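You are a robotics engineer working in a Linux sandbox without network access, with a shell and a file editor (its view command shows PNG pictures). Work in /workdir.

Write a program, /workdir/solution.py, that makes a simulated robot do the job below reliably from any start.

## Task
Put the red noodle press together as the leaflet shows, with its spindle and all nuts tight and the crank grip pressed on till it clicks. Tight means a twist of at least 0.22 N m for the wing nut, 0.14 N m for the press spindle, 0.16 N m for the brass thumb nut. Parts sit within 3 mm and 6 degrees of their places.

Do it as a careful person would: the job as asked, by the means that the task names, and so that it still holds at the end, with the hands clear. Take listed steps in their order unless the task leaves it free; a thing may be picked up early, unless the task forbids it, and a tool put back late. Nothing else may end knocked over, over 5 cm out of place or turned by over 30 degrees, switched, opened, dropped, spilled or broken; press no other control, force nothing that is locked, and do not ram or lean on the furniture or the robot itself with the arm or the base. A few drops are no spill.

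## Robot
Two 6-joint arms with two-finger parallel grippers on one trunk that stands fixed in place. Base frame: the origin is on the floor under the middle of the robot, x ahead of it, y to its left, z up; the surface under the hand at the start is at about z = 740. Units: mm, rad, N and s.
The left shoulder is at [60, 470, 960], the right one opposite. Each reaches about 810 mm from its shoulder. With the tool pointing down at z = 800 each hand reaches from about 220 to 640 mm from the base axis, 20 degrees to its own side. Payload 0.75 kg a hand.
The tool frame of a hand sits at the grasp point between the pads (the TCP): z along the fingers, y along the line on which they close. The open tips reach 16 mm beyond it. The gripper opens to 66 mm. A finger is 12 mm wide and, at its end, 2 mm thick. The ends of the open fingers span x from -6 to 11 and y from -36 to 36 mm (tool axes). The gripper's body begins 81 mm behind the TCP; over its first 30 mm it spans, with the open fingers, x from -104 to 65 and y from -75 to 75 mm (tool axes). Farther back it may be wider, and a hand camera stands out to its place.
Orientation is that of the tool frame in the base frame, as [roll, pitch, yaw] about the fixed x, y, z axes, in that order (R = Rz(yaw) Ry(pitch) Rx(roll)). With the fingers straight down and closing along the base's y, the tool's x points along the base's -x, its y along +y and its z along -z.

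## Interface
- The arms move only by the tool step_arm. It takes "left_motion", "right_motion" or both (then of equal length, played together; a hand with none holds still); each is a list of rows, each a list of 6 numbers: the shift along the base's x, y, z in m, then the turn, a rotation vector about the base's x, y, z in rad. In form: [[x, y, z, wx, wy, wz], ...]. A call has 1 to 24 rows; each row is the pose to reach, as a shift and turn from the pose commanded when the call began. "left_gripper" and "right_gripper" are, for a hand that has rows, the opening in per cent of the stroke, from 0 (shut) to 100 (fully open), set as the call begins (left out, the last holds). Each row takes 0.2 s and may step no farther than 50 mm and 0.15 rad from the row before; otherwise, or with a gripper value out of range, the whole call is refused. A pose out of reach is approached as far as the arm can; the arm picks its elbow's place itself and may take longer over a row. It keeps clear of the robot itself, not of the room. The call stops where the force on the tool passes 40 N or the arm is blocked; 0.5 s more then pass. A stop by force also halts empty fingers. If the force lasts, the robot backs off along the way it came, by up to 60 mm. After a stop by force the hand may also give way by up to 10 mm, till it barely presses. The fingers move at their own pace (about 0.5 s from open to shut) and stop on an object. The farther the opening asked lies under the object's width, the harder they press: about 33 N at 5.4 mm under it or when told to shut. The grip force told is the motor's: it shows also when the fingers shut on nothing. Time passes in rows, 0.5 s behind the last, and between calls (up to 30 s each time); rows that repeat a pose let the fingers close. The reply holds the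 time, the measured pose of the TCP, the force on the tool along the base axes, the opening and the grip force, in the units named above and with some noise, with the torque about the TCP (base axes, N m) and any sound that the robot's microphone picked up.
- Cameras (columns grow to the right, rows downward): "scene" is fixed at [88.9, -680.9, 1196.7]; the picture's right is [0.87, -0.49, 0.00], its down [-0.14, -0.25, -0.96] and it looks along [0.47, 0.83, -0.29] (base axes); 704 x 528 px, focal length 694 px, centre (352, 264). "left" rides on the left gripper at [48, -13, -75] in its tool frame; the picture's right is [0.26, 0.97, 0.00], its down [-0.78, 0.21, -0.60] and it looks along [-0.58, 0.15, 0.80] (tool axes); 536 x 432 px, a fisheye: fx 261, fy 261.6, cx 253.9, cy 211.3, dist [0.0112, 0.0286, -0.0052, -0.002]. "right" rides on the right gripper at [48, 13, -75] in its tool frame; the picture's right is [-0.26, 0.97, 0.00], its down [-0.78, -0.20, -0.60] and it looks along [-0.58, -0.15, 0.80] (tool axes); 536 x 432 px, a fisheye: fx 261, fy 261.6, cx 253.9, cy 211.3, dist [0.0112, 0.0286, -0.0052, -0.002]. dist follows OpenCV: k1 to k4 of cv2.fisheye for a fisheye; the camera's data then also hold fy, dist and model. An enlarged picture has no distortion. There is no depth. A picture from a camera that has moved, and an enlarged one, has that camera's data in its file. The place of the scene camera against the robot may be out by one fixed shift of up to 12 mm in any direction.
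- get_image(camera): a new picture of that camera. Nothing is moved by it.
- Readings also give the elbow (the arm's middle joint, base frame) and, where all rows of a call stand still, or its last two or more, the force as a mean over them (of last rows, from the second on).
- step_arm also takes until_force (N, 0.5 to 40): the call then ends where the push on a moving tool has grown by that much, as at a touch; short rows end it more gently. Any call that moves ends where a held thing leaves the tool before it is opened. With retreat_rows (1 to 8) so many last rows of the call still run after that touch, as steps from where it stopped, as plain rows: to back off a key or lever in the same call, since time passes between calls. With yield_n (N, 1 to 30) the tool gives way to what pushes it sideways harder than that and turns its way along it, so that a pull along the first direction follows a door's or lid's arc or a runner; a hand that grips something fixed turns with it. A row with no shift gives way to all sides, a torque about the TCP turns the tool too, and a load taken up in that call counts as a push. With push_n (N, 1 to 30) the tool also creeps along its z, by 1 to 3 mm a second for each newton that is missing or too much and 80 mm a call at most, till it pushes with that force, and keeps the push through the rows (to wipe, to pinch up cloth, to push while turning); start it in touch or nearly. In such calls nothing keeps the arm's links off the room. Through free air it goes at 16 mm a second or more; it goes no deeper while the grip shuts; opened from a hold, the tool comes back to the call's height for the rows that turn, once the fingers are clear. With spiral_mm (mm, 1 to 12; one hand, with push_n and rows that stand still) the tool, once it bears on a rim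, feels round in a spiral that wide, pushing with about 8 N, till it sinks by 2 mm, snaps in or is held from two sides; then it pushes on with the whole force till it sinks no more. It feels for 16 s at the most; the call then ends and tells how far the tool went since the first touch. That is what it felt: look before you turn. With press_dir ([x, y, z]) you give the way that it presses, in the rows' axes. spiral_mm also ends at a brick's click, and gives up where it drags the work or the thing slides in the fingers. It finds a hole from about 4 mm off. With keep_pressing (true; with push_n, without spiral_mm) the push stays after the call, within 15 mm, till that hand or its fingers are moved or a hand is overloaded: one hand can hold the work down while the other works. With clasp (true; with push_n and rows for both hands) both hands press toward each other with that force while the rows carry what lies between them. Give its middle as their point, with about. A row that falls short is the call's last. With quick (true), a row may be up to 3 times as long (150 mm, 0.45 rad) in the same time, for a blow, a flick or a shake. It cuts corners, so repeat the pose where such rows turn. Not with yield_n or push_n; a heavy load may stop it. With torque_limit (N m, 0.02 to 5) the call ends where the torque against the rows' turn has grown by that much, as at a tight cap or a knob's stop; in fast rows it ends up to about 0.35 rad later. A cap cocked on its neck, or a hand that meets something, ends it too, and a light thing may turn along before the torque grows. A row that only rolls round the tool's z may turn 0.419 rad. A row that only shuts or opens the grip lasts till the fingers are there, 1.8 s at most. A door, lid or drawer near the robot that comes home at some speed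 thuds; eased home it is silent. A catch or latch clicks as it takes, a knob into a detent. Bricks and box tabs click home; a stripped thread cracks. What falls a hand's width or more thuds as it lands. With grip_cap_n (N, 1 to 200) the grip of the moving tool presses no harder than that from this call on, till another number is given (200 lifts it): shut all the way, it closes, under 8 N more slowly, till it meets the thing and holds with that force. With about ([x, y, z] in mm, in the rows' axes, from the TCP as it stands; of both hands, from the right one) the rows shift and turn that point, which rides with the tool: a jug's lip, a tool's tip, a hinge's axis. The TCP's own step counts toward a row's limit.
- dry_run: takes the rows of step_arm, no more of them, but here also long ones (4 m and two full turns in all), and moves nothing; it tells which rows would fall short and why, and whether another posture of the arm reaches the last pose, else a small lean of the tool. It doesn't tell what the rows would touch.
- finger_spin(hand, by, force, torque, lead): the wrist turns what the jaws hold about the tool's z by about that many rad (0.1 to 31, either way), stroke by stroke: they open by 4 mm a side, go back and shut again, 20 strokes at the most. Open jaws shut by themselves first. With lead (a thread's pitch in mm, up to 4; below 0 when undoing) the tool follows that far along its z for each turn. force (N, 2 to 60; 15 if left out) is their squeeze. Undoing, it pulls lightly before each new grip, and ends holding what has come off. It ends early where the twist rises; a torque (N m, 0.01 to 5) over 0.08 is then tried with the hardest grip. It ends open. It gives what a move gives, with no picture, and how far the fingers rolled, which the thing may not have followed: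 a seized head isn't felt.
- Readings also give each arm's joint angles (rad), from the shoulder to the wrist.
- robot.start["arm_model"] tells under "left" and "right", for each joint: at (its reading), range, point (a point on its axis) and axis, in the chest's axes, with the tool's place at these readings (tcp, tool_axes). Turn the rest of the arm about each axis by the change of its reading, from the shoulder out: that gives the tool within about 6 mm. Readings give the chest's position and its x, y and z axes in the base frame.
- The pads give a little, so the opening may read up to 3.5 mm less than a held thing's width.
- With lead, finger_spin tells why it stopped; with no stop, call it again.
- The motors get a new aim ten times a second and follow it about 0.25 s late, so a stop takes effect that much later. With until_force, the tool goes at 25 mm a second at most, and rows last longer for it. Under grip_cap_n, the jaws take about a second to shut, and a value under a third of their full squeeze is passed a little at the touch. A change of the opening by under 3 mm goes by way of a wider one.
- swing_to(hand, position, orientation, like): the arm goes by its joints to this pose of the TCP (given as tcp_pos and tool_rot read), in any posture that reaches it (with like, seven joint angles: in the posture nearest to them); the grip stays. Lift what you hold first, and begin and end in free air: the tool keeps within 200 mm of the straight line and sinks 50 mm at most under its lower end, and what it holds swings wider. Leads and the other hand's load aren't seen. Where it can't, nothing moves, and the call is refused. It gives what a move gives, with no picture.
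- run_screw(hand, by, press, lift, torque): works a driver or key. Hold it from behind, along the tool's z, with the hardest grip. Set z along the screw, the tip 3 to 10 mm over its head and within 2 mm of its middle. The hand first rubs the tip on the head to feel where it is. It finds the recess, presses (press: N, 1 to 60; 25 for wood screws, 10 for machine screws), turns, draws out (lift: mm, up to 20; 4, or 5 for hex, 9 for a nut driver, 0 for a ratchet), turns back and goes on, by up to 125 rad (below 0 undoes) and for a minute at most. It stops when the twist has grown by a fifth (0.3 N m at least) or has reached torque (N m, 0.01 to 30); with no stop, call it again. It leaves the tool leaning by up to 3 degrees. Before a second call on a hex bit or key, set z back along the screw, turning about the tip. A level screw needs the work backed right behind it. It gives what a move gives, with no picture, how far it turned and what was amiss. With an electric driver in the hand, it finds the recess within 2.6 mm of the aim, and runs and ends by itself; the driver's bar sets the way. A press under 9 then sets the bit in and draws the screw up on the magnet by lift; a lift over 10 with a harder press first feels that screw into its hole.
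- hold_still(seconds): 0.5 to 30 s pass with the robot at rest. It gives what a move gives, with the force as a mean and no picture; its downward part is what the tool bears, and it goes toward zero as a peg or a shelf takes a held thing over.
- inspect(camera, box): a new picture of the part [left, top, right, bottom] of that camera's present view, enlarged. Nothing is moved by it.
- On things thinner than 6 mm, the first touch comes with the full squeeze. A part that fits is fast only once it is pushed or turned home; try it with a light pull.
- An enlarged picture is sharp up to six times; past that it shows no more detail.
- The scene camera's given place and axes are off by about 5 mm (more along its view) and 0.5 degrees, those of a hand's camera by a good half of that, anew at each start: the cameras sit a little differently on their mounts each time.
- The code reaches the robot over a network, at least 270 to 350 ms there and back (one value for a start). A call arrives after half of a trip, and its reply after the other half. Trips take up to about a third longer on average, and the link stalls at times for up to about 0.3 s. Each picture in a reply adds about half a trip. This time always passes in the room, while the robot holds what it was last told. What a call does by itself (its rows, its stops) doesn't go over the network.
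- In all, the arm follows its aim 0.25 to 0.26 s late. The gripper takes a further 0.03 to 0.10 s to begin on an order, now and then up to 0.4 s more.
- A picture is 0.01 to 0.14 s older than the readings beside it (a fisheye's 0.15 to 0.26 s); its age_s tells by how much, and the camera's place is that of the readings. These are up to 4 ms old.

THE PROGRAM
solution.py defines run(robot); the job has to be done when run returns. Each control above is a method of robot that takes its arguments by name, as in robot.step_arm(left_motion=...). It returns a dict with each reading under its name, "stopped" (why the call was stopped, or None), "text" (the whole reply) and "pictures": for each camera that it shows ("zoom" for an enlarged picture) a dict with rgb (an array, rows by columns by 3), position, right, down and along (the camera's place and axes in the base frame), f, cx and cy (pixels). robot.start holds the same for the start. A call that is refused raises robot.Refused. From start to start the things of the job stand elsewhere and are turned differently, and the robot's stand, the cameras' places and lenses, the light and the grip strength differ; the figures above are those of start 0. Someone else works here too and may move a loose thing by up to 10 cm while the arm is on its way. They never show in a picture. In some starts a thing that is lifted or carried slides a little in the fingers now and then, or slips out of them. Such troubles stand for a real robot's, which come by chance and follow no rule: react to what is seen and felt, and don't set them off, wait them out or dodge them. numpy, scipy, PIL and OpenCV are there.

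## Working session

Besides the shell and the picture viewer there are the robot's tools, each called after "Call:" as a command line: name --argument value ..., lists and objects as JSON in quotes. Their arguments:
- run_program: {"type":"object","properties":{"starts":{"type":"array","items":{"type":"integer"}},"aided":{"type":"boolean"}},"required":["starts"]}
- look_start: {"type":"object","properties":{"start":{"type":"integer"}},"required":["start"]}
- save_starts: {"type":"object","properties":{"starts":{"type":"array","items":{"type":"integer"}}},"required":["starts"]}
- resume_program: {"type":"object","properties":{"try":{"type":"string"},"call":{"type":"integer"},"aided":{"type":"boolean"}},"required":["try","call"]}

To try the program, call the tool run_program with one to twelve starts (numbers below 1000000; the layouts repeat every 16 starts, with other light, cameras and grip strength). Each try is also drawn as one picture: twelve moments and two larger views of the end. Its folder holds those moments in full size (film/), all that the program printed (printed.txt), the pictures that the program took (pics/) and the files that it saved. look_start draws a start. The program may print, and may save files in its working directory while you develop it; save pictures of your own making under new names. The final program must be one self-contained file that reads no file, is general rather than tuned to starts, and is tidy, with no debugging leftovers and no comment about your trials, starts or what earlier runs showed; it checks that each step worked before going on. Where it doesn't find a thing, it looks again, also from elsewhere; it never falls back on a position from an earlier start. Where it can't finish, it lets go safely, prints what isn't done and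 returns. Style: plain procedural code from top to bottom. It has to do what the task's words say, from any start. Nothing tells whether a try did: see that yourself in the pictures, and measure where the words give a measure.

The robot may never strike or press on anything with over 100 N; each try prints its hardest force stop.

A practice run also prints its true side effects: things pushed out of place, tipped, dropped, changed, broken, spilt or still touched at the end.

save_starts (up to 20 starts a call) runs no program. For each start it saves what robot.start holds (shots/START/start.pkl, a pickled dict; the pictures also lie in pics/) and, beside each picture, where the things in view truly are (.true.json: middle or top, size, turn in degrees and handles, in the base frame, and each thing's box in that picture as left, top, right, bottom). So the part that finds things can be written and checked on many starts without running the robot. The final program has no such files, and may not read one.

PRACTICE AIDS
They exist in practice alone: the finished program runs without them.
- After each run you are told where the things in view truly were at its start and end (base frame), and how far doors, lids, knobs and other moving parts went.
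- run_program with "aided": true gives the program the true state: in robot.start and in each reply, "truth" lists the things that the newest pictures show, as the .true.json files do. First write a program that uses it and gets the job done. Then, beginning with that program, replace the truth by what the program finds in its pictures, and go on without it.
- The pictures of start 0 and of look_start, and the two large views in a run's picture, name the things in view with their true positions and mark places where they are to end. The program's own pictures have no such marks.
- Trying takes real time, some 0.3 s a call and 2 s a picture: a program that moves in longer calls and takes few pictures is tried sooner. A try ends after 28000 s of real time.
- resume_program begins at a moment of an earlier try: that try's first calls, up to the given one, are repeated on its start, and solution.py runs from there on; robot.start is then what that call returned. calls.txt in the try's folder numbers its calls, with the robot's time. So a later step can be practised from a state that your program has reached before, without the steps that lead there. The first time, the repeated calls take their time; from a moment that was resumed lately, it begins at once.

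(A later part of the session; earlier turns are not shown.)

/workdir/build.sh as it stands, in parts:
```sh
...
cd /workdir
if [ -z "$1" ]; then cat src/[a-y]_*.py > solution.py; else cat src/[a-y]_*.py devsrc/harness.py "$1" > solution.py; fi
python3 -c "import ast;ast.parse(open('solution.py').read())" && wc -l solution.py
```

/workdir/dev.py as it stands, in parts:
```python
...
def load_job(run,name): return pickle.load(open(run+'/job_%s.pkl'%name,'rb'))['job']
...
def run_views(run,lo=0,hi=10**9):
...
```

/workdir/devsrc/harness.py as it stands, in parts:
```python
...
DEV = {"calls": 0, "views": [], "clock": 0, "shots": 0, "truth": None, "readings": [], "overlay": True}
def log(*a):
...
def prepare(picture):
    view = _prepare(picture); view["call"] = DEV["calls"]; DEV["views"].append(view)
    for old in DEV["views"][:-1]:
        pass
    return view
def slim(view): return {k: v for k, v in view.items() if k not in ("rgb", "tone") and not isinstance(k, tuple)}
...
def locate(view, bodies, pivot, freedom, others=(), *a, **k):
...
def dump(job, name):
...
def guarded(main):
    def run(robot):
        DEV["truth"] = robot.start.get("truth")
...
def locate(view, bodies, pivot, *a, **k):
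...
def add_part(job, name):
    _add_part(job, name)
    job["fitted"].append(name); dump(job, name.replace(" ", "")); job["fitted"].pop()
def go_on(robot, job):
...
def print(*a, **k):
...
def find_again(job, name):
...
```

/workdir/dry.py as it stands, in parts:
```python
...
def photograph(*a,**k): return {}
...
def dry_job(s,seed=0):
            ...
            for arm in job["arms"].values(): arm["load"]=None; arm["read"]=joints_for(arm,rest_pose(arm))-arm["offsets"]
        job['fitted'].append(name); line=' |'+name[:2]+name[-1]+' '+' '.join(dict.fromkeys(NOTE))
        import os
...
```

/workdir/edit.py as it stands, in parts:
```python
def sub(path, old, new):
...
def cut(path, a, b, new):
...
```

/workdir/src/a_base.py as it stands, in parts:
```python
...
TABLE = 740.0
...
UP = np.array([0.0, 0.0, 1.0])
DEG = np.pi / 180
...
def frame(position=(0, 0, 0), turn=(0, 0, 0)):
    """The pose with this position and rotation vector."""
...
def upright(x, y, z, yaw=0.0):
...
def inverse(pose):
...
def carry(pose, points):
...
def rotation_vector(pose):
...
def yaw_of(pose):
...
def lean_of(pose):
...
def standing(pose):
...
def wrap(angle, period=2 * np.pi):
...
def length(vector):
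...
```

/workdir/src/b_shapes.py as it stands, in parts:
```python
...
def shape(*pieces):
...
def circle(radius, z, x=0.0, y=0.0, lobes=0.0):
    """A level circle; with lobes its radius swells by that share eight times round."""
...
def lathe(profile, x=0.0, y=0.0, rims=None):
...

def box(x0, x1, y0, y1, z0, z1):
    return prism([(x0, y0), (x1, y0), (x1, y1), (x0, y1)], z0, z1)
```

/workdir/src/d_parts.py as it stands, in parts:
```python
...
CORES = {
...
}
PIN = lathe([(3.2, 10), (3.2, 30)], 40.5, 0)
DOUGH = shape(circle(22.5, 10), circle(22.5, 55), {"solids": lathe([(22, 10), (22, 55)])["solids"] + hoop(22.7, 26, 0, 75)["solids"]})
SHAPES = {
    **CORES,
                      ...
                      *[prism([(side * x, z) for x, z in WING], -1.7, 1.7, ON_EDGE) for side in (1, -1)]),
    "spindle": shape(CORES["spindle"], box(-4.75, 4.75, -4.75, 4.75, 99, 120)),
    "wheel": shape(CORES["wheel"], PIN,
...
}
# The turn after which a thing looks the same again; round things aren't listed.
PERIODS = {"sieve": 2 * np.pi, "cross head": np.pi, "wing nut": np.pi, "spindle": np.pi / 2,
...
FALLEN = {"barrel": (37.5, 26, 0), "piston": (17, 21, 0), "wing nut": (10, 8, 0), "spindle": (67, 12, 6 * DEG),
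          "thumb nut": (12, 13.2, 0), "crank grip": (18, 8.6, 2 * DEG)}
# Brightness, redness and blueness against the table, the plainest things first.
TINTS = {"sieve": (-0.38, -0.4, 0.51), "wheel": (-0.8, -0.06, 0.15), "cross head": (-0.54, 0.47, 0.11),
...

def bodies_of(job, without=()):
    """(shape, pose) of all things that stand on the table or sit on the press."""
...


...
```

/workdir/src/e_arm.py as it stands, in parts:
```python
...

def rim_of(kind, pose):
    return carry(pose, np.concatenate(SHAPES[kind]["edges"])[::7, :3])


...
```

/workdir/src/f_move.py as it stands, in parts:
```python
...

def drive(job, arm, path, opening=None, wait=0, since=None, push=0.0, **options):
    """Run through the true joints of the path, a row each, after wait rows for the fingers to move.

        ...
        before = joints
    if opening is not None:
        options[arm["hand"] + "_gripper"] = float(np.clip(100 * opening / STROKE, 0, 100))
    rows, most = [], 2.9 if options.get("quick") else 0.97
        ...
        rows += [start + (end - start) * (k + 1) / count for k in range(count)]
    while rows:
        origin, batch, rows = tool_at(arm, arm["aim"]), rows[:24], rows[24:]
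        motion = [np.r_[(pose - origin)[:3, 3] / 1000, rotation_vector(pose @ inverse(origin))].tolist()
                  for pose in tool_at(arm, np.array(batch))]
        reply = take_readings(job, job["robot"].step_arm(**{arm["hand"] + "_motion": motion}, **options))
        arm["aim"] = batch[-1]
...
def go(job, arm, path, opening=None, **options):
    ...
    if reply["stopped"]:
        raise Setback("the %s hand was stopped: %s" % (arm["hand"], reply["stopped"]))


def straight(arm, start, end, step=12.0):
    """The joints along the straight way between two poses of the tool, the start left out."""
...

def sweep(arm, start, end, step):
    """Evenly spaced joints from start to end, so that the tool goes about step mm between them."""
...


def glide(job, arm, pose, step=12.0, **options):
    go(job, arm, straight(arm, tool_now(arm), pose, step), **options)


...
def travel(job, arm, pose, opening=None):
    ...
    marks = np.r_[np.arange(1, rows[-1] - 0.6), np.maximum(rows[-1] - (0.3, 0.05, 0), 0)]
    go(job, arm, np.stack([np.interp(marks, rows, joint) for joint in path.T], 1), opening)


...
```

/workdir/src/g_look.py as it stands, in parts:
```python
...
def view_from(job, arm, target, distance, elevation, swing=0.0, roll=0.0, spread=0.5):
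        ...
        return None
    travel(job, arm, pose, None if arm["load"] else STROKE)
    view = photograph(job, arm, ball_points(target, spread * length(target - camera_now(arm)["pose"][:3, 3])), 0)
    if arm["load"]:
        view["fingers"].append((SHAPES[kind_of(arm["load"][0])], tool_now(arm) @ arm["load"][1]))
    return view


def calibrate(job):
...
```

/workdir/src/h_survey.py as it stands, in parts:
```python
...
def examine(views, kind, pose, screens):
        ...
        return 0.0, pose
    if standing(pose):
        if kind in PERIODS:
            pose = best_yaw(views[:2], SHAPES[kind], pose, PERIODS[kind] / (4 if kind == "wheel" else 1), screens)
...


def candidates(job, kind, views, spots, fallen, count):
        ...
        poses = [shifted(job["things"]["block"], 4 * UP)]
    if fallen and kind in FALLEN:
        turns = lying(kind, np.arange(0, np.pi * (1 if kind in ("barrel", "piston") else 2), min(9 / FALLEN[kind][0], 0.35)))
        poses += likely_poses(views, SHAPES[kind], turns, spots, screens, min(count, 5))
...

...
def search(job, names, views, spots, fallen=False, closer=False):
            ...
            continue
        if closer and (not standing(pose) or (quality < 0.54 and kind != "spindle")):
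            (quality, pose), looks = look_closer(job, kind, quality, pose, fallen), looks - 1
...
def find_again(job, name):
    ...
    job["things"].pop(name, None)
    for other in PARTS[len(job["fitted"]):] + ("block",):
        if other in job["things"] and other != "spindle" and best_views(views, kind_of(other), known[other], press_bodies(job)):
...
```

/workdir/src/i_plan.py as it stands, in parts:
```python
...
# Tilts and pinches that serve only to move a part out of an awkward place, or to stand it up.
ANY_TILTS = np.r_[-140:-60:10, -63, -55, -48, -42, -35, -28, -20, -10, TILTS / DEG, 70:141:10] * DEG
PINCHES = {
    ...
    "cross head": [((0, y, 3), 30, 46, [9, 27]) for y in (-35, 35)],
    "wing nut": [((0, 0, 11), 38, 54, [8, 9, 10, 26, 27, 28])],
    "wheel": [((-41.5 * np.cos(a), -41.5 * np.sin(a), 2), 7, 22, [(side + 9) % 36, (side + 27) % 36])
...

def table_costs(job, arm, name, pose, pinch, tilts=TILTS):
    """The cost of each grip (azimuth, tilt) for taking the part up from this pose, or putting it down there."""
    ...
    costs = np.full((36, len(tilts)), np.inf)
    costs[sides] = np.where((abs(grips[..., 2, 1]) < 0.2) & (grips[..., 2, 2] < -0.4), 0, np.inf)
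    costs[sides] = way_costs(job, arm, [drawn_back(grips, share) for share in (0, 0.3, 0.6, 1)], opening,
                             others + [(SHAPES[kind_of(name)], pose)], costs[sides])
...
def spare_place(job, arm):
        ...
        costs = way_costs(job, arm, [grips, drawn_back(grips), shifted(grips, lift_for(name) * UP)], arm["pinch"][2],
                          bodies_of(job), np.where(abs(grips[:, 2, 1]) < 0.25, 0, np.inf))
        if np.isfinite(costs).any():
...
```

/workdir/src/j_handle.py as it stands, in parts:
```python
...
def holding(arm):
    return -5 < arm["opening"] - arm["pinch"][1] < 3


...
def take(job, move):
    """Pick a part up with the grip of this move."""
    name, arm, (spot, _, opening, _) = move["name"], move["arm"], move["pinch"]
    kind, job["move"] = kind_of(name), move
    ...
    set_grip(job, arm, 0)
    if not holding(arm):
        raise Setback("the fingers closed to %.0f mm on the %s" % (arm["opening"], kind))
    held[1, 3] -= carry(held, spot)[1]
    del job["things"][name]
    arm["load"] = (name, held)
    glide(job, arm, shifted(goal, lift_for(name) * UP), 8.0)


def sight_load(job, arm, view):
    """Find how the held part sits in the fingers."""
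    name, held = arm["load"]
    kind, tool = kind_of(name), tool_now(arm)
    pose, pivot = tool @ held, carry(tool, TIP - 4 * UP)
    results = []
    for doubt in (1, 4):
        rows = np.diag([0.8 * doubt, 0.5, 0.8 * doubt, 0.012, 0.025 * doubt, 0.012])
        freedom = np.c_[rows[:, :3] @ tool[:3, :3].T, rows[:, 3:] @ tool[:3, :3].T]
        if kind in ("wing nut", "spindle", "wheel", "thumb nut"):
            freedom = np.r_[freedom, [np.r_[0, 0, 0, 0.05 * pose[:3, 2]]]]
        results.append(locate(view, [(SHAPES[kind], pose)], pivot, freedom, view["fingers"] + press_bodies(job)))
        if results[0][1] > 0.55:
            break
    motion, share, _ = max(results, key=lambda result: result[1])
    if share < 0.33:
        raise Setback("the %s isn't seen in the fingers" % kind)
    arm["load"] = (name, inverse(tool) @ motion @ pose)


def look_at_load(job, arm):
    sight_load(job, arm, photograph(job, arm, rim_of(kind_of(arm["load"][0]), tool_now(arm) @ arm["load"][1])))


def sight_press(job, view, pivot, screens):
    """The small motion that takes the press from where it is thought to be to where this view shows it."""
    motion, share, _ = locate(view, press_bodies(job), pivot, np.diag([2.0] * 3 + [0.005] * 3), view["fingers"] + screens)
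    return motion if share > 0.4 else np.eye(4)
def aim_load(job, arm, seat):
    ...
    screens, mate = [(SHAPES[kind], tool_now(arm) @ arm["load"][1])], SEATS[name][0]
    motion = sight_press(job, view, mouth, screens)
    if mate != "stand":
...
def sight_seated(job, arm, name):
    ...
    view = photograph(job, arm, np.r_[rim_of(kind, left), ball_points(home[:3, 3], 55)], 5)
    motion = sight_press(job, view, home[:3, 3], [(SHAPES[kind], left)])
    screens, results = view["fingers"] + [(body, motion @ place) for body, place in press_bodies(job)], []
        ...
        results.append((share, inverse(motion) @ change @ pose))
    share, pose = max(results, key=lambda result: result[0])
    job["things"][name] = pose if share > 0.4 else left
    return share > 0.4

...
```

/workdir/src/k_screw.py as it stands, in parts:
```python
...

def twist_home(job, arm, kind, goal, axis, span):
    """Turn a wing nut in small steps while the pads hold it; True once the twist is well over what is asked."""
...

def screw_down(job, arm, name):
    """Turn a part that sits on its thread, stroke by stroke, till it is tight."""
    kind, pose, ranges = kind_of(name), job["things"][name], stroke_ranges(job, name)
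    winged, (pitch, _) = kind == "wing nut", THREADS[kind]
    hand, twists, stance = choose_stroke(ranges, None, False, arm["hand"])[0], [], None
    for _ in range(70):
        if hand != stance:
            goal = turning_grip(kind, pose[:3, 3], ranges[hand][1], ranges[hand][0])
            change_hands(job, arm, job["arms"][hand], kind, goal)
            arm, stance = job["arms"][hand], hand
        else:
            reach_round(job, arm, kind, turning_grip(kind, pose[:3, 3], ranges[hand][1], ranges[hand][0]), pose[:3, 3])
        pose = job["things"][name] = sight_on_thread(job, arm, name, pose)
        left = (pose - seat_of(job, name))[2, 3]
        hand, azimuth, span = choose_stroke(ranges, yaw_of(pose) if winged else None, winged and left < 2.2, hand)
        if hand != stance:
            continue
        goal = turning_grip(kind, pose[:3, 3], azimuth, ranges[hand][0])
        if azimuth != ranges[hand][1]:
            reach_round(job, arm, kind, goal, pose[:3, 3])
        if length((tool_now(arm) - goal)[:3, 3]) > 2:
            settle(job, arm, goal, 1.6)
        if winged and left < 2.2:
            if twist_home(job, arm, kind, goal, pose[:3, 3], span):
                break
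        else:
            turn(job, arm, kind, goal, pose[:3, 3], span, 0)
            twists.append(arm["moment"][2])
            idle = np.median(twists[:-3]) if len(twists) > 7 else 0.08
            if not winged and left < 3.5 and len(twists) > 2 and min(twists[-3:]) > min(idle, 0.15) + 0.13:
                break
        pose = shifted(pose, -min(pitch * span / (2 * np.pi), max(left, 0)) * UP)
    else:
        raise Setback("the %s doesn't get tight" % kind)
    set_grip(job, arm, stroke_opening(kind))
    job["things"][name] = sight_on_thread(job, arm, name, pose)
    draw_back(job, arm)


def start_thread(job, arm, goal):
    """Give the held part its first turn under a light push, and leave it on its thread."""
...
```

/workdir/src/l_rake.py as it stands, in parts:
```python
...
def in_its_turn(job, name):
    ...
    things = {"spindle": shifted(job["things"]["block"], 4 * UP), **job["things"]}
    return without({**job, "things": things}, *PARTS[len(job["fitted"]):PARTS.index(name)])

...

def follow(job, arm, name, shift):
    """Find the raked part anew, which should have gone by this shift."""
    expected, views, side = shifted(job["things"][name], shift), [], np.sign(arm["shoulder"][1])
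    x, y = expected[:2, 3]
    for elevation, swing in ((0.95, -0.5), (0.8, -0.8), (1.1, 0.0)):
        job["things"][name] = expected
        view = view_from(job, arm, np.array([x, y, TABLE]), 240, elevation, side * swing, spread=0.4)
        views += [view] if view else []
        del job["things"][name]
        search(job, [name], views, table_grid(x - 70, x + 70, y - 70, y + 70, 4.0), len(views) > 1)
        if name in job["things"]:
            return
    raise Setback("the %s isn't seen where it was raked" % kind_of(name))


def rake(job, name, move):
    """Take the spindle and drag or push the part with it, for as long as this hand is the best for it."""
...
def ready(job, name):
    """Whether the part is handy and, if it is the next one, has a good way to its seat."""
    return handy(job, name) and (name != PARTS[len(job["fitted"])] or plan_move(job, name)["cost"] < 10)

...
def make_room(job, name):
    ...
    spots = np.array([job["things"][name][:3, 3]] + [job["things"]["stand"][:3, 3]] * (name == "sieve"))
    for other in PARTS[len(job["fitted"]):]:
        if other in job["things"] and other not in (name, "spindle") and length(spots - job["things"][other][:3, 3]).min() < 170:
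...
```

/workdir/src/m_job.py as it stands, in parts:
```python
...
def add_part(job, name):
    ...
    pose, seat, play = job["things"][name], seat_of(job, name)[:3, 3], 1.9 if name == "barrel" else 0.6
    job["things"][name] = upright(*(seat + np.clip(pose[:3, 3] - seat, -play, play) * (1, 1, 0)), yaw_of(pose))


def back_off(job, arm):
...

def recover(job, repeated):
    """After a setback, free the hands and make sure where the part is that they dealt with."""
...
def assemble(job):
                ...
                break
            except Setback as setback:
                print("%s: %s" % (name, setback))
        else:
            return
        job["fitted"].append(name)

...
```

View /tmp/a.png

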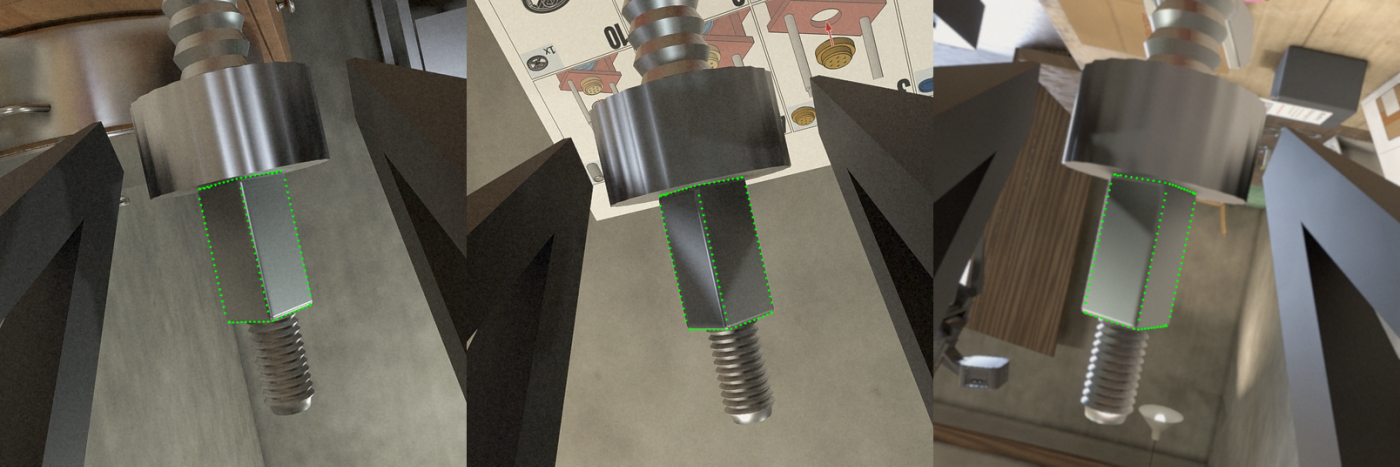

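```bash
cd /workdir; grep -n "quick\|\*\*options" src/*.py | cut -c1-150; cat > /tmp/e.py <<'E'
from edit import *
# A: flank points
sub('src/e_arm.py','''def rim_of(kind, pose):
    return carry(pose, np.concatenate(SHAPES[kind]["edges"])[::7, :3])
''','''def rim_of(kind, pose):
    return carry(pose, RIMS[kind])
''')
sub('src/b_shapes.py','''def box(x0, x1, y0, y1, z0, z1):''','''def skin(body):
    """Points all over a shape: on its edges, and on rings round its long flanks."""
    rings = [circle(max(r0, r1), z, x, y)["edges"][0][::2]
             for x, y, r0, z0, r1, z1 in body["flanks"] for z in np.arange(z0 + 10, z1 - 5, 10)]
    return np.concatenate(body["edges"] + rings)[::7, :3]


def box(x0, x1, y0, y1, z0, z1):''')
sub('src/d_parts.py','''# The turn after which a thing looks''','''RIMS = {kind: skin(body) for kind, body in SHAPES.items()}
# The turn after which a thing looks''')
sub('src/d_parts.py','''PIN = lathe([(3.2, 10), (3.2, 30)], 40.5, 0)
''','''PIN = lathe([(3.2, 10), (3.2, 30)], 40.5, 0)
SHANK = box(-4.75, 4.75, -4.75, 4.75, 99, 120)
''')
sub('src/d_parts.py','shape(CORES["spindle"], box(-4.75, 4.75, -4.75, 4.75, 99, 120))','shape(CORES["spindle"], SHANK)')
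# C: rows
cut('src/f_move.py','''    if opening is not None:
        options[arm["hand"]''','''    while rows:
        origin''','''    if abs(np.diff([arm["aim"]] + aims, axis=0)).max(initial=0) > 2.5:
        raise Setback("the %s wrist can't turn that far" % arm["hand"])
    grip = {} if opening is None else {arm["hand"] + "_gripper": float(np.clip(100 * opening / STROKE, 0, 100))}
    rows = [row for start, end in zip([arm["aim"]] + aims, aims) for row in short_rows(arm, start, end)]
''')
sub('src/f_move.py','''step_arm(**{arm["hand"] + "_motion": motion}, **options))''','''step_arm(**{arm["hand"] + "_motion": motion}, **grip))''')
sub('src/f_move.py','def drive(job, arm, path, opening=None, wait=0, since=None, push=0.0, **options):','''def short_rows(arm, start, end):
    """The joints from after start to end, in steps that the robot takes as one row each."""
    a, b = tool_at(arm, start), tool_at(arm, end)
    if length((b - a)[:3, 3]) < 48 and length(rotation_vector(b @ inverse(a))) < 0.147:
        return [end]
    return short_rows(arm, start, (start + end) / 2) + short_rows(arm, (start + end) / 2, end)


def drive(job, arm, path, opening=None, wait=0, since=None, push=0.0):''')
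sub('src/f_move.py','''def glide(job, arm, pose, step=12.0, **options):
    go(job, arm, straight(arm, tool_now(arm), pose, step), **options)''','''def glide(job, arm, pose, step):
    go(job, arm, straight(arm, tool_now(arm), pose, step))''')
# G: level loads
cut('src/f_move.py','def sweep(arm, start, end, step):','def glide(','''def kept_level(arm, path):
    """The path with the tool tilted so that its load doesn't sway on the way, if the arm can do so."""
    poses = tool_at(arm, path)
    ups = (poses[:, :3, :3] @ np.linspace(poses[0, 2, :3], poses[-1, 2, :3], len(path))[..., None])[..., 0]
    axes = np.cross(ups, UP)
    turns = axes * (np.arctan2(length(axes), ups[:, 2]) / (length(axes) + 1e-12))[:, None]
    poses[:, :3, :3] = Rotation.from_rotvec(turns).as_matrix() @ poses[:, :3, :3]
    level = joints_for(arm, poses)
    smooth = abs(np.diff(level, axis=0)).max() < 4 * abs(path[1] - path[0]).max()
    return level if smooth and in_range(level).all() and level[:, 2].min() > min(path[:, 2].min() - 0.01, 0.85) else path


def sweep(arm, start, end, step):
    """Evenly spaced joints from start to end, so that the tool goes about step mm between them."""
    path = np.linspace(start, end, 17)
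    path = kept_level(arm, path) if arm["load"] else path
    poses = tool_at(arm, path)
    turns = Rotation.from_matrix(poses[1:, :3, :3] @ np.swapaxes(poses[:-1, :3, :3], 1, 2)).magnitude()
    legs = np.maximum.reduce([length(np.diff(poses[:, :3, 3], axis=0)), 310 * turns, 150 * abs(np.diff(path, axis=0)).max(1)])
    gone = np.r_[0, np.cumsum(legs)]
    return along_path(path, gone, np.linspace(0, gone[-1], int(gone[-1] / step) + 2)[1:])


''')
sub('src/f_move.py','''def kept_level(arm, path):''','''def along_path(path, scale, marks):
    """The joints at these marks of a scale that runs along the path."""
    return np.stack([np.interp(marks, scale, joint) for joint in path.T], 1)


def kept_level(arm, path):''')
sub('src/f_move.py','''    go(job, arm, np.stack([np.interp(marks, rows, joint) for joint in path.T], 1), opening)''','''    go(job, arm, along_path(path, rows, marks), opening)''')
# B + square
sub('src/k_screw.py','''def twist_home(''','''def sight_shank(job, arm, pose, tilt, first, span):
    """The tight spindle's pose, turned as views from all along the hand's stroke show its square shank."""
    views, pivot = [], carry(pose, 105 * UP)
    for azimuth in (first - span, first - span / 2, first):
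        reach_round(job, arm, "spindle", turning_grip("spindle", pose[:3, 3], azimuth, tilt), pose[:3, 3])
        view = photograph(job, arm, ball_points(pivot, 32))
        screens = view["fingers"] + press_bodies(job) + [(SHANK, pose)]
        motion = locate(view, [(CORES["spindle"], pose)], pivot, 1.2 * np.eye(6)[:3], screens)[0]
        views.append({**view, "pose": inverse(motion) @ view["pose"]})
    return best_marked(views, SHANK, pose @ turning(2, np.arange(0, 90, 3) * DEG))


def twist_home(''')
cut('src/k_screw.py','def screw_down(job, arm, name):','def start_thread','''def screw_down(job, arm, name):
    """Turn a part that sits on its thread, stroke by stroke, till it is tight."""
    kind, pose, ranges = kind_of(name), job["things"][name], stroke_ranges(job, name)
    winged, (pitch, _) = kind == "wing nut", THREADS[kind]
    hand, twists, stance, snug = choose_stroke(ranges, None, False, arm["hand"])[0], [], None, False
    for _ in range(70):
        goal, choices = turning_grip(kind, pose[:3, 3], ranges[hand][1], ranges[hand][0]), ranges
        if hand != stance:
            change_hands(job, arm, job["arms"][hand], kind, goal)
            arm, stance, choices = job["arms"][hand], hand, {hand: ranges[hand]} if stance else ranges
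        else:
            reach_round(job, arm, kind, goal, pose[:3, 3])
        pose = job["things"][name] = sight_on_thread(job, arm, name, pose)
        left = (pose - seat_of(job, name))[2, 3]
        snug = winged and left < (3.4 if snug else 2.2)
        hand, azimuth, span = choose_stroke(choices, yaw_of(pose) if winged else None, snug, hand)
        if hand != stance:
            continue
        goal = turning_grip(kind, pose[:3, 3], azimuth, ranges[hand][0])
        if azimuth != ranges[hand][1]:
            reach_round(job, arm, kind, goal, pose[:3, 3])
        if length((tool_now(arm) - goal)[:3, 3]) > 2:
            settle(job, arm, goal, 1.6)
        if snug:
            if twist_home(job, arm, kind, goal, pose[:3, 3], span):
                break
        else:
            turn(job, arm, kind, goal, pose[:3, 3], span, 0)
            twists.append(arm["moment"][2])
            idle = np.median(twists[:-3]) if len(twists) > 7 else 0.08
            if not winged and left < 3.5 and len(twists) > 2 and min(twists[-3:]) > min(idle, 0.15) + 0.13:
                break
        pose = shifted(pose, -min(pitch * span / (2 * np.pi), max(left, 0)) * UP)
    else:
        raise Setback("the %s doesn't get tight" % kind)
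    set_grip(job, arm, stroke_opening(kind))
    job["things"][name] = (sight_shank(job, arm, pose, *ranges[hand]) if kind == "spindle"
                           else sight_on_thread(job, arm, name, pose))
    draw_back(job, arm)


''')
E
python3 - < /tmp/e.py; cat > /tmp/a.py <<'E'
exec(open('/workdir/dev.py').read())
import re
for s in (81,84,87,89,93,94):
    run='/workdir/runs/027_start%d'%s; job=load_job(run,'spindle'); job['fitted']=[n for n in job['fitted'] if n!='spindle']
    lo=pickle.load(open(run+'/job_wingnut2.pkl','rb'))['calls']; hi=pickle.load(open(run+'/job_spindle.pkl','rb'))['calls']
    L=[(int(l.split()[0]),eval(re.search(r'\[.*\]',l).group()),float(l.split()[-1])) for l in open(run+'/log.txt') if 'sight_on_thread [' in l]
    L=[l for l in L if lo<l[0]<=hi][-3:]; V=run_views(run,L[0][0],hi); views=[]; t=time.time()
    pose=upright(*(seat_of(job,'spindle')[:3,3]+L[0][1]),0.3); pivot=carry(pose,105*UP); sh=[]
    for c,off,yaw in L:
        view=V[c]; screens = view["fingers"] + press_bodies(job) + [(SHANK, pose)]
        motion,q,_ = locate(view, [(CORES["spindle"], pose)], pivot, 1.2 * np.eye(6)[:3], screens); sh.append(round(q,2))
        views.append({**view, "pose": inverse(motion) @ view["pose"]})
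    poses=pose @ turning(2, np.arange(0, 90, 3) * DEG)
    S=np.array([[fit(view, [(SHANK, trial)], trial[:3, 3], np.diag([0.7] * 3 + [0] * 3)[:3], view["fingers"], (4, 3))[1] for view in views] for trial in poses])
    k=S.sum(1).argmax(); far=abs(wrap(np.arange(30)-k,30))>5
    print(s,[l[2]%90 for l in L],np.array(sh),'each',[round(yaw_of(poses[i])/DEG%90) for i in S.argmax(0)],'joint %.0f %.2f/%.2f'%(yaw_of(poses[k])/DEG%90,S.sum(1).max(),S.sum(1)[far].max()),'%.1fs'%(time.time()-t))
E
python3 - < /tmp/a.py
```

```text
src/f_move.py:48:def drive(job, arm, path, opening=None, wait=0, since=None, push=0.0, **options):
src/f_move.py:63:    rows, most = [], 2.9 if options.get("quick") else 0.97
src/f_move.py:72:        reply = take_readings(job, job["robot"].step_arm(**{arm["hand"] + "_motion": motion}, **options))
src/f_move.py:86:def go(job, arm, path, opening=None, **options):
src/f_move.py:88:    reply = drive(job, arm, path, opening, **options)
src/f_move.py:110:def glide(job, arm, pose, step=12.0, **options):
src/f_move.py:111:    go(job, arm, straight(arm, tool_now(arm), pose, step), **options)
81 [38.0, 38.0, 81.0] [0.61 0.6  0.63] each [38, 38, 38] joint 38 2.01/1.33 0.9s
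84 [53.0, 53.0, 50.0] [0.63 0.62 0.61] each [53, 53, 50] joint 53 1.87/1.50 0.9s
87 [22.0, 29.0, 28.0] [0.65 0.64 0.66] each [20, 20, 29] joint 23 1.97/1.05 0.9s
89 [6.0, 6.0, 5.0] [0.54 0.55 0.63] each [5, 5, 2] joint 8 1.81/1.31 0.9s
93 [31.0, 31.0, 31.0] [0.56 0.56 0.6 ] each [29, 26, 26] joint 26 1.65/0.83 0.9s
94 [48.0, 44.0, 37.0] [0.6  0.61 0.61] each [47, 44, 44] joint 44 1.89/1.46 0.9s
```

```bash
cd /workdir; grep -v "fit in\|examine" runs/027_start92/log.txt | sed -n 1,200p | grep -n -m1 -B6 -A14 "left the tool" | cut -c1-190; for s in 91 95; do grep -v "fit in\|examine" runs/027_start$s/log.txt | grep -m1 -B3 -A2 "left the tool" | cut -c1-170; done
```

```text
  50  128.0 TAKE die cost 2.3 left z[-0.6, -0.2, -0.7] at [288.1, 147.3, 740.0] [0.0, 0.0, 0.0] to [515.1, 78.9, 806.0] [0.0, 0.0, 160.5] True
  56  143.2   settle miss 0.82/0.9 F[1.3, 0.6, 2.4]
  57  145.0   set_grip 0 -> 40.5
  60  153.7 STOPPED stopped in row 2 (left hand): the held thing left the tool; the commanded pose is now the measured one
  60  153.7 PRINT die: the left hand was stopped: stopped in row 2 (left hand): the held thing left the tool; the commanded pose is now the measured one
  81  189.7   find_again die [421.9, 61.1, 740.0] [0.0, 0.0, -0.0]
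 118  256.6 TAKE barrel cost 2.0 left z[0.1, -0.7, -0.7] at [622.0, 176.7, 740.0] [0.0, 0.0, 0.0] to [512.0, 176.4, 828.8] [0.0, 0.0, 80.1] True
 128  277.0   settle miss 1.07/0.9 F[5.9, -1.3, -3.5]
 129  278.7   set_grip 0 -> 51.6
 131  283.7 STOPPED stopped in row 10 (left hand): the held thing left the tool; the commanded pose is now the measured one
 131  283.7 PRINT barrel: the left hand was stopped: stopped in row 10 (left hand): the held thing left the tool; the commanded pose is now the measured one
 159  357.1   find_again barrel [625.1, 158.9, 766.0] [72.0, 64.9, 64.9]
```

```bash
cd /workdir; grep -v "fit in\|examine\|settle\|lower" runs/027_start92/log.txt | grep -m1 -B8 -A8 "PRINT" | cut -c1-170; grep -h "left the tool" runs/02[2-7]*/log.txt | grep STOPPED | wc -l; for f in runs/02[2-7]*/log.txt; do grep -B1 "STOPPED.*left the tool" $f >/dev/null && echo $f $(grep "TAKE\|STOPPED.*left the tool" $f | awk '/TAKE/{n++; p=$4} /STOPPED/{printf "%s#%d(row %s) ", p, n, $7}'); done | cut -c6-200
```

```text
  47  125.5 {'stand': [462.3, 230.4, 0.1], 'sieve': [245.5, 281.0, 97.4], 'wheel': [527.1, 56.2, -95.9], 'cross head': [317.0, 445.3, 90.1], 'ring': [558.8, 170.5, 0.0], 
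  47  125.5 == saved survey at call 47
  47  125.5 TAKE spindle cost 4.0 left z[0.8, 0.3, -0.5] at [403.1, 35.1, 744.0] [0.0, 0.0, -0.1] to [403.1, 35.1, 744.0] [0.0, 0.0, -0.1] False
  54  146.5   set_grip 0 -> 26.9
  58  159.8   follow sieve shift [0.0, 0.0, 0.0] now [244.9, 280.6, 740.0] [0.0, 0.0, 97.3] cost 6.1
  65  176.5   follow sieve shift [23.6, 16.5, 0.0] now [280.3, 348.9, 740.0] [0.0, 0.0, 79.7] cost 0.9
  69  191.3 PRINT sieve: the spindle isn't seen in the fingers
 190  524.8 PRINT sieve: the left hand was stopped: out of reach
 301  846.6 PRINT sieve: the left hand was stopped: out of reach
12
022_start33/log.txt #0(row 7)
022_start46/log.txt #0(row 10)
025_start48/log.txt die#2(row 4)
025_start49/log.txt wing#13(row 3)
025_start58/log.txt piston#8(row 4)
027_start81/log.txt wheel#11(row 1)
027_start84/log.txt wing#9(row 7) wing#9(row 3)
027_start89/log.txt die#2(row 4)
027_start91/log.txt die#2(row 2)
027_start93/log.txt piston#5(row 4)
027_start95/log.txt barrel#5(row 10)
```

```bash
cd /workdir; for f in 025_start48 027_start89 025_start58 027_start93; do grep -v "fit in\|examine" runs/$f/log.txt | grep -m1 -B2 -A2 "STOPPED.*left the tool" | grep -v PRINT | cut -c1-110; echo; done; grep "fit in" runs/027_start92/log.txt | awk '$1>=54 && $1<=70' | cut -c1-110
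```

```text
  85  200.2   lower 9.0>-4.0 behind 3.9 side [0.7, -1.1] F[-0.5, -2.0, 7.9]
  86  201.4   set_grip 50.6 -> 53.1
  87  203.0 STOPPED stopped in row 4 (left hand): the held thing left the tool; the commanded pose is now the 
  91  207.6   sight_seated die True [-0.2, 0.7, 0.8] lean 0.2 yaw 149.9 []

  66  152.9   lower 9.0>-4.0 behind 4.5 side [0.7, -0.2] F[-2.2, -0.9, 5.4]
  67  154.2   set_grip 50.6 -> 53.3
  68  155.8 STOPPED stopped in row 4 (left hand): the held thing left the tool; the commanded pose is now the 
  71  163.6   sight_seated die True [0.2, 0.9, 0.3] lean 0.3 yaw -79.9 

 219  492.9   lower 11.0>-4.0 behind 3.3 side [0.9, -0.5] F[-1.6, 0.6, 5.1]
 220  494.2   set_grip 51 -> 51.3
 221  495.8 STOPPED stopped in row 4 (left hand): the held thing left the tool; the commanded pose is now the 
 225  501.6   sight_seated piston True [1.3, -0.1, -0.5] lean 0.2 yaw 170.1 [(884.0, 91.0, 0)]

 133  278.3   lower 11.0>-4.0 behind 3.9 side [0.6, -0.3] F[-0.3, 0.5, 5.4]
 134  280.0   set_grip 51 -> 51.8
 135  281.5 STOPPED stopped in row 4 (left hand): the held thing left the tool; the commanded pose is now the 
 138  287.4   sight_seated piston True [0.4, -1.4, -1.1] lean 0.2 yaw 80.1 

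  60  165.4     fit in sight_load 0.31 [-0.2, 0.1, 0.1] [1.1, -0.0, 0.6] sd [0.2, 0.6, 0.2]
  60  165.4     fit in sight_load 0.38 [-0.1, -5.7, 6.1] [1.5, -0.5, -0.6] sd [0.2, 0.9, 0.3]
  69  191.3     fit in sight_load 0.20 [0.0, 0.3, -0.2] [0.1, -0.3, 0.0] sd [0.7, 0.4, 0.3]
  69  191.3     fit in sight_load 0.23 [0.6, 0.6, 3.4] [0.1, -0.6, 0.2] sd [1.0, 0.5, 0.3]
```

```bash
cd /workdir; cat > /tmp/a.py <<'E'
import glob,collections,numpy as np
D=collections.defaultdict(dict)
for f in glob.glob('/workdir/runs/02[57]*/log.txt'):
    p=None
    for l in open(f):
        w=l.split()
        if ' TAKE ' in l: p=w[3]
        if 'fit in sight_load' in l: k=(f,w[0]); D[p][k]=max(D[p].get(k,0),float(w[5]))
for p,d in D.items(): v=np.sort(list(d.values())); print(p,len(v),v[:5],np.median(v))
E
python3 /tmp/a.py
```

```text
sieve 25 [0.38 0.55 0.55 0.55 0.56] 0.61
die 18 [0.43 0.59 0.61 0.61 0.62] 0.65
barrel 19 [0.64 0.67 0.72 0.73 0.73] 0.76
spindle 89 [0.14 0.15 0.16 0.17 0.17] 0.63
ring 20 [0.47 0.52 0.52 0.57 0.58] 0.605
piston 17 [0.62 0.63 0.63 0.63 0.65] 0.66
cross 21 [0.66 0.68 0.68 0.7  0.71] 0.72
wing 34 [0.4  0.4  0.48 0.5  0.59] 0.64
wheel 31 [0.58 0.58 0.59 0.6  0.61] 0.65
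thumb 13 [0.59 0.68 0.68 0.74 0.74] 0.74
crank 15 [0.59 0.66 0.66 0.67 0.68] 0.73
```

```bash
cd /workdir; grep -v "fit in\|examine\|settle\|lower\|set_grip" runs/027_start95/log.txt | awk '$1>=159 && $1<2000' | grep "^ *[0-9]* *[0-9.]* " | cut -c1-175 | head -30
```

```text
 159  357.1   find_again barrel [625.1, 158.9, 766.0] [72.0, 64.9, 64.9]
 159  357.1 TAKE spindle cost 7.5 left z[0.9, 0.0, -0.5] at [450.4, -16.1, 744.0] [0.0, 0.0, 90.1] to [450.4, -16.1, 744.0] [0.0, 0.0, 90.1] False
 174  400.8 PRINT barrel: the barrel isn't seen where it was raked
 186  432.6 PRINT barrel: the barrel isn't found
 235  556.7   find_again barrel [625.1, 159.0, 766.0] [72.0, 64.9, 64.9]
 235  556.7 TAKE spindle cost 7.5 left z[0.9, -0.0, -0.5] at [450.9, -16.9, 744.0] [0.0, 0.0, 89.8] to [450.9, -16.9, 744.0] [0.0, 0.0, 89.8] False
 253  594.8   follow barrel shift [0.0, 0.0, 0.0] now [625.0, 158.6, 766.0] [72.0, 64.9, 64.9] cost inf
 266  628.1 PRINT barrel: the barrel isn't seen where it was raked
 282  664.0 PRINT barrel: the barrel isn't found
 282  664.0 Traceback (most recent call last):
```

```bash
cd /workdir; cat > /tmp/e.py <<'E'
from edit import *
import re,glob
for f in glob.glob('src/*.py'):
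    s=open(f).read(); t=s.replace('PARTS[len(job["fitted"]):PARTS.index(name)]','to_do(job)[:to_do(job).index(name)]').replace('PARTS[len(job["fitted"]):] + ("block",)','to_do(job) + ["block"]').replace('PARTS[len(job["fitted"]):]','to_do(job)').replace('PARTS[len(job["fitted"])]','to_do(job)[0]')
    if t!=s: open(f,'w').write(t)
sub('src/d_parts.py','''def bodies_of(''','''def to_do(job):
    return [name for name in PARTS if name not in job["fitted"]]


def bodies_of(''')
sub('src/f_move.py','''        raise Setback("the %s hand was stopped: %s" % (arm["hand"], reply["stopped"]))
''','''        raise Setback("the %s hand was stopped: %s" % (arm["hand"], reply["stopped"]))
    if arm["load"] and opening is None and abs(arm["opening"] - arm["width"]) > 4:
        raise Setback("the %s has shifted in the fingers" % kind_of(arm["load"][0]))
''')
sub('src/j_handle.py','''    return -5 < arm["opening"] - arm["pinch"][1] < 3
''','''    return arm["load"] is not None and 2.5 < arm["opening"] < arm["width"] + 3
''')
sub('src/j_handle.py','''    name, arm, (spot, _, opening, _) = move["name"]''','''    name, arm, (spot, width, opening, _) = move["name"]''')
sub('src/j_handle.py','''    if not holding(arm):
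        raise Setback("the fingers closed''','''    if not -5 < arm["opening"] - width < 3:
        raise Setback("the fingers closed''')
sub('src/j_handle.py','''    arm["load"] = (name, held)
''','''    arm["load"], arm["width"] = (name, held), arm["opening"]
''')
cut('src/j_handle.py','def sight_load(job, arm, view):','def look_at_load','''def sight_load(job, arm, view):
    """Find how the held part sits in the fingers, even if it has slid down in them."""
    name, held = arm["load"]
    kind, tool = kind_of(name), tool_now(arm)
    pivot, best, found = carry(tool, TIP - 4 * UP), 0.33, None
    for doubt, slide, enough in ((1, 0, 0.55), (4, 0, 0.5), (4, 10, 0.5), (4, 20, 0.5), (4, 30, 0.5)):
        pose = shifted(tool @ held, -slide * UP)
        rows = np.diag([0.8 * doubt, 0.5, 0.8 * doubt, 0.012, 0.025 * doubt, 0.012])
        freedom = np.c_[rows[:, :3] @ tool[:3, :3].T, rows[:, 3:] @ tool[:3, :3].T]
        if kind in ("wing nut", "spindle", "wheel", "thumb nut"):
            freedom = np.r_[freedom, [np.r_[0, 0, 0, (0.3 if slide else 0.05) * pose[:3, 2]]]]
        motion, share, _ = locate(view, [(SHAPES[kind], pose)], pivot, freedom, view["fingers"] + press_bodies(job))
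        if share > best + 0.08 * (slide > 0) and (not slide or distance_to([(SHAPES[kind], motion @ pose)], pivot[None])[0] < 5):
            best, found = share, motion @ pose
        if best > enough:
            break
    if found is None:
        raise Setback("the %s isn't seen in the fingers" % kind)
    arm["load"] = (name, inverse(tool) @ found)


''')
sub('src/j_handle.py','''def sight_press(job, view, pivot, screens):
    """The small motion that takes the press from where it is thought to be to where this view shows it."""
    motion, share, _ = locate(view, press_bodies(job), pivot,''','''def sight_press(job, name, view, pivot, screens):
    """The small motion that takes the press, without this part, from where it is thought to be to where it is seen."""
    motion, share, _ = locate(view, press_bodies(job, name), pivot,''')
sub('src/j_handle.py','motion = sight_press(job, view, mouth, screens)','motion = sight_press(job, name, view, mouth, screens)')
cut('src/j_handle.py','''    motion = sight_press(job, view, home[:3, 3]''','''    share, pose = max(results, key=lambda result: result[0])
    job["things"][name] = pose if share > 0.4''','''    motion = sight_press(job, name, view, home[:3, 3], [(SHAPES[kind], left)])
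    screens, results = view["fingers"] + [(body, motion @ place) for body, place in press_bodies(job, name)], []
    trials = [(left, (1, 1, 2)), (motion @ home, (1, 1, 2))]
    if kind == "sieve":
        trials.append((best_yaw([view], SHAPES[kind], motion @ home, 2 * np.pi, screens), (9, 2, 0.5)))
    for pose, shift in trials:
        freedom = freedom_of(kind, pose, shift, 0.02, 0.005 if kind in THREADS else 0.05)
        change, share, _ = locate(view, [(SHAPES[kind], pose)], pose[:3, 3], freedom, screens)
        results.append((share - 0.005 * max(shift), inverse(motion) @ change @ pose))
''')
sub('src/j_handle.py','''    job["things"][name] = pose if share > 0.4 else left
    return share > 0.4''','''    job["things"][name] = pose if share > 0.39 else left
    return share > 0.39''')
sub('src/g_look.py','''    travel(job, arm, pose, None if arm["load"] else STROKE)
''','''    try:
        travel(job, arm, pose, None if arm["load"] else STROKE)
    except Setback:
        if arm["load"]:
            raise
        return None
''')
sub('src/i_plan.py','''    costs[sides] = np.where((abs(grips[..., 2, 1]) < 0.2) & (grips[..., 2, 2] < -0.4), 0, np.inf)
''','''    costs[sides] = np.where(grips[..., 2, 2] < -0.4, slant_costs(kind_of(name), pose, grips), np.inf)
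''')
sub('src/i_plan.py','''def table_costs(''','''def slant_costs(kind, poses, grips):
    """The fingers close along a level line, but on a round part that lies the line may slant."""
    slant = abs(grips[..., 2, 1])
    return np.where(slant < np.where((poses[..., 2, 2] < 0.5) & (kind not in PERIODS), 0.6, 0.22), 4 * slant ** 2, np.inf)


def table_costs(''')
sub('src/i_plan.py','np.where(abs(grips[:, 2, 1]) < 0.25, 0, np.inf))','slant_costs(kind, poses, grips))')
cut('src/l_rake.py','def follow(job, arm, name, shift):','def rake(job','''def follow(job, arm, name, shift):
    """Find the raked part anew, which should have gone by this shift."""
    expected, views, side = shifted(job["things"][name], shift), [], np.sign(arm["shoulder"][1])
    x, y, _ = carry(expected, middle_of(SHAPES[kind_of(name)]))
    for elevation, swing, spread in ((0.95, -0.5, 0.42), (0.8, -0.8, 0.5), (1.1, 0.0, 0.5), (0.9, 0.5, 0.55)):
        job["things"][name] = expected
        view = view_from(job, arm, np.array([x, y, TABLE + 15]), 500 * spread + 30, elevation, side * swing, spread=spread)
        views += [view] if view else []
        del job["things"][name]
        search(job, [name], views, table_grid(x - 100, x + 100, y - 100, y + 100, 4.0), len(views) > 1 or not standing(expected))
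        if name in job["things"]:
            return
    raise Setback("the %s isn't seen where it was raked" % kind_of(name))


''')
sub('src/m_job.py','''* (1, 1, 0)), yaw_of(pose))
''','''* (1, 1, 0)), yaw_of(pose))
    job["fitted"].append(name)
''')
cut('src/m_job.py','def recover(job, repeated):','def run(robot):','''def check_sieve(job):
    """The sieve lies loose on the stand; if two looks show it knocked out of its seat, it is to be fitted again."""
    if "sieve" not in job["fitted"]:
        return
    home, job["move"] = job["things"]["sieve"], {"name": "sieve"}
    if all(look_at_seat(job, "sieve") and not seated(job, "sieve") for _ in range(2)):
        job["fitted"].remove("sieve")
    else:
        job["things"]["sieve"] = home


def release(job, arm, opening):
    """Open the fingers at least so far, where they are, and take the hand away from what is near."""
    if arm["load"]:
        job["things"][arm["load"][0]], arm["load"] = tool_now(arm) @ arm["load"][1], None
    if arm["opening"] < opening - 5:
        drive(job, arm, [], opening, wait=1)
    back_off(job, arm)


def recover(job, repeated):
    """After a setback, free the hands and make sure where the part is that they dealt with."""
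    name, arm = job["move"]["name"], carrier(job)
    if arm and holding(arm):
        slid, arm["width"] = arm["opening"] < arm["width"] - 4, arm["opening"]
        if slid:
            look_at_load(job, arm)
        back_off(job, arm)
        if repeated or slid:
            job["move"].update(pose=spare_place(job, arm), final=False)
        return
    for each in job["arms"].values():
        release(job, each, min(stroke_opening(kind_of(name)), STROKE))
    if name in job["fitted"]:
        return
    if name != to_do(job)[0] or not near_seat(job, name):
        find_again(job, name)
    elif not look_at_seat(job, name):
        left = job["things"][name]
        find_again(job, name)
        job["things"].setdefault(name, left)
    if arm:
        check_sieve(job)


def assemble(job):
    survey(job)
    setbacks, troubled = [], False
    while to_do(job) and setbacks.count(to_do(job)[0]) < 12:
        name = to_do(job)[0]
        try:
            if troubled:
                recover(job, setbacks.count(name) % 3 == 2)
            troubled = False
            add_part(job, to_do(job)[0])
            if not to_do(job):
                check_sieve(job)
        except (Setback, job["robot"].Refused) as setback:
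            print("%s: %s" % (name, setback))
            setbacks, troubled = setbacks + [name], True


def clear_hands(job):
    """Set down whatever is still held and take both hands away."""
    for arm in sorted(job["arms"].values(), key=lambda arm: arm is not carrier(job)):
        for _ in range(3):
            try:
                if holding(arm):
                    put_down(job, arm, spare_place(job, arm))
                release(job, arm, 45)
                park(job, arm)
                break
            except (Setback, job["robot"].Refused) as setback:
                print(setback)


''')
sub('src/m_job.py','''    except Setback as setback:
        print(setback)
    clear_hands(job)
    left = [name for name in PARTS if name not in job["fitted"]]
    print("Not done: " + ", ".join(left) if left else''','''    except (Setback, robot.Refused) as setback:
        print(setback)
    clear_hands(job)
    print("Not done: " + ", ".join(to_do(job)) if to_do(job) else''')
sub('src/f_move.py','''def go(job, arm, path, opening=None, **options):''','''def go(job, arm, path, opening=None, wait=0, since=None, push=0.0):''')
sub('src/f_move.py','drive(job, arm, path, opening, **options)','drive(job, arm, path, opening, wait, since, push)')
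sub('devsrc/harness.py','''    job["fitted"].append(name); dump(job, name.replace(" ", "")); job["fitted"].pop()''','''    dump(job, name.replace(" ", ""))''')
sub('devsrc/harness.py','''    for old in DEV["views"][:-1]:
        pass
''','''    if len(DEV["views"]) > 8: DEV["views"][-8] = slim(DEV["views"][-8])
''')
sub('dry.py',"job['fitted'].append(name); line","job['fitted']+=[name]*(name not in job['fitted']); line")
E
python3 - < /tmp/e.py; grep -n "len(job\[\"fitted\"\])" src/*.py; (python3 dry.py 0 5 12 &  python3 dry.py 2 9 7; wait) 2>&1 | cut -c1-330
```

```text
0 45s  |rig [0.6]sp@r-40/63:7.8 ri(622,34) ri(626,-14) ri(630,-62) ri(640,-75) ri(641,-92) ri(646,-140) [1.0]r51/35:5.7 [0.8]l10/42:2.0(22s)
2 58s  |wi2 [0.9]sp@l-30/63:11.4 wi(642,40) wi(630,14) wi(632,-15) [0.6]sp@r-40/63:5.3 wi(603,-18) wi(606,-47) [1.0]r71/48:3.3 l85/r85(36s)
5 49s  |sie [0.7]wi@l-10/10:3.0 [0.6]l74/10:1.4 |spe [0.9]l-30/63:7.6 th(633,78) ELB th(613,106) [0.9]l-40/48:1.2 l115/r50
9 46s  |rig [0.7]ba@l-17/10:7.6 [0.6]sp@l-0/63:4.6 ri(602,195) ri(622,239) [0.9]l-78/42:2.2(31s)
12 31s 
7 48s  |spe [0.9]l-30/63:11.8 th(611,68) th(591,96) th(588,131) th(603,162) [0.9]l-40/48:1.2 l115/r50
```

```bash
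cd /workdir; cat > /tmp/e.py <<'E'
from edit import *
sub('src/f_move.py','''abs(arm["opening"] - arm["width"]) > 4:
''','''arm["opening"] < arm["width"] - 4:
        arm["width"] = arm["opening"]
''')
sub('src/m_job.py','''        slid, arm["width"] = arm["opening"] < arm["width"] - 4, arm["opening"]
''','''        slid = arm["opening"] < arm["pinch"][1] - 5
''')
sub('src/d_parts.py','''          "thumb nut": (12, 13.2, 0), "crank grip": (18, 8.6, 2 * DEG)}
''','''          "thumb nut": (12, 13.2, 0), "crank grip": (18, 8.6, 2 * DEG), "die": (13, 32, 23 * DEG)}
# These may also land upside down. The die, let go as above, drops on to its foot by itself.
INVERTIBLE = ("die", "barrel", "thumb nut")
''')
sub('src/h_survey.py','''    if standing(pose):
        if kind in PERIODS:''','''    if abs(pose[2, 2]) > 0.9:
        if kind in PERIODS:''')
sub('src/h_survey.py','''    if fallen and kind in FALLEN:
        turns = lying(''','''    if fallen and kind in INVERTIBLE:
        turns = frame(2 * middle_of(SHAPES[kind]), (np.pi, 0, 0))[None]
        poses += likely_poses(views, CORES[kind], turns, spots, screens, min(count, 3))
    if fallen and kind in FALLEN and kind != "die":
        turns = lying(''')
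sub('src/h_survey.py','''        if closer and (not standing(pose) or (quality < 0.54 and kind != "spindle")):''','''        if closer and (not standing(pose) or (kind != "spindle" and (fallen or quality < 0.54))):''')
sub('src/i_plan.py','''    "wing nut": [((0, 0, 11), 38''','''    "die": [((0, 0, 9), 54, 66, list(range(36)))],
    "wing nut": [((0, 0, 11), 38''')
sub('src/i_plan.py','''np.r_[-140:-60:10, -63, -55, -48, -42, -35, -28, -20, -10, TILTS / DEG, 70:141:10] * DEG''','''np.r_[TILTS[1:], np.array([70, 80, 90, 100, 110, 118, 124, 132, 140]) * DEG]
ANY_TILTS = np.r_[-ANY_TILTS[::-1], 0, ANY_TILTS]''')
E
python3 - < /tmp/e.py; cat > /tmp/a.py <<'E'
import sys; sys.argv=['x']
exec(open('/workdir/dry.py').read())
for s,name,x,y in ((11,'die',422,61),(0,'die',330,200),(1,'die',400,-150),(8,'die',560,330),(4,'barrel',380,-80)):
    job=dry_job(s); t=time.time(); job['fitted']=['sieve']; job['things']['sieve']=seat_of(job,'sieve')
    job['things'][name]=upright(x,y,TABLE)@frame(2*middle_of(SHAPES[name]),(np.pi,0,0))
    print(s,name,'room %.0f'%distance_to(bodies_of(job,[name]),rim_of(name,job['things'][name])).min(),'take %.1f'%taking_cost(job,name),end=' ')
    m=aside_move(job,name)
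    if np.isfinite(m['cost']):
        a=(job['things'][name]@m['grip']); b=m['pose']@m['grip']; print('cost %.1f'%m['cost'],m['arm']['hand'],m['pinch'][1],a[:3,2],a[2,0].round(1),b[:3,2],m['pose'][:3,3],lean_of(m['pose'])/DEG,end='')
    print(' %.0fs'%(time.time()-t),flush=True)
E
python3 - < /tmp/a.py
```

```text
11 die room -4 take 1.4 cost 6.0 right 54 [ 0.57  0.48 -0.67] 0.7 [ 0.03  0.91 -0.41] [309.42  15.42 766.92] 67.0 23s
0 die room 40 take 0.8 cost 5.6 right 54 [ 0.13  0.73 -0.67] 0.7 [ 0.03  0.91 -0.41] [329.42  55.42 766.92] 67.0 11s
1 die room 3 take 1.0 cost 5.5 left 54 [ 0.13 -0.73 -0.67] 0.7 [-0.45 -0.78 -0.42] [337.48 -42.44 766.92] 67.0 13s
8 die room -12 take 1.0 cost 5.5 left 54 [ 0.53 -0.64 -0.56] -0.8 [ 0.15  0.83 -0.54] [289.42 155.42 766.92] 67.0 8s
4 barrel room 2 take 0.8 cost 5.3 right 52 [ 0.57 -0.48 -0.67] 0.7 [ 0.67 -0.25 -0.7 ] [284.  -22.8 766. ] 90.0 7s
```

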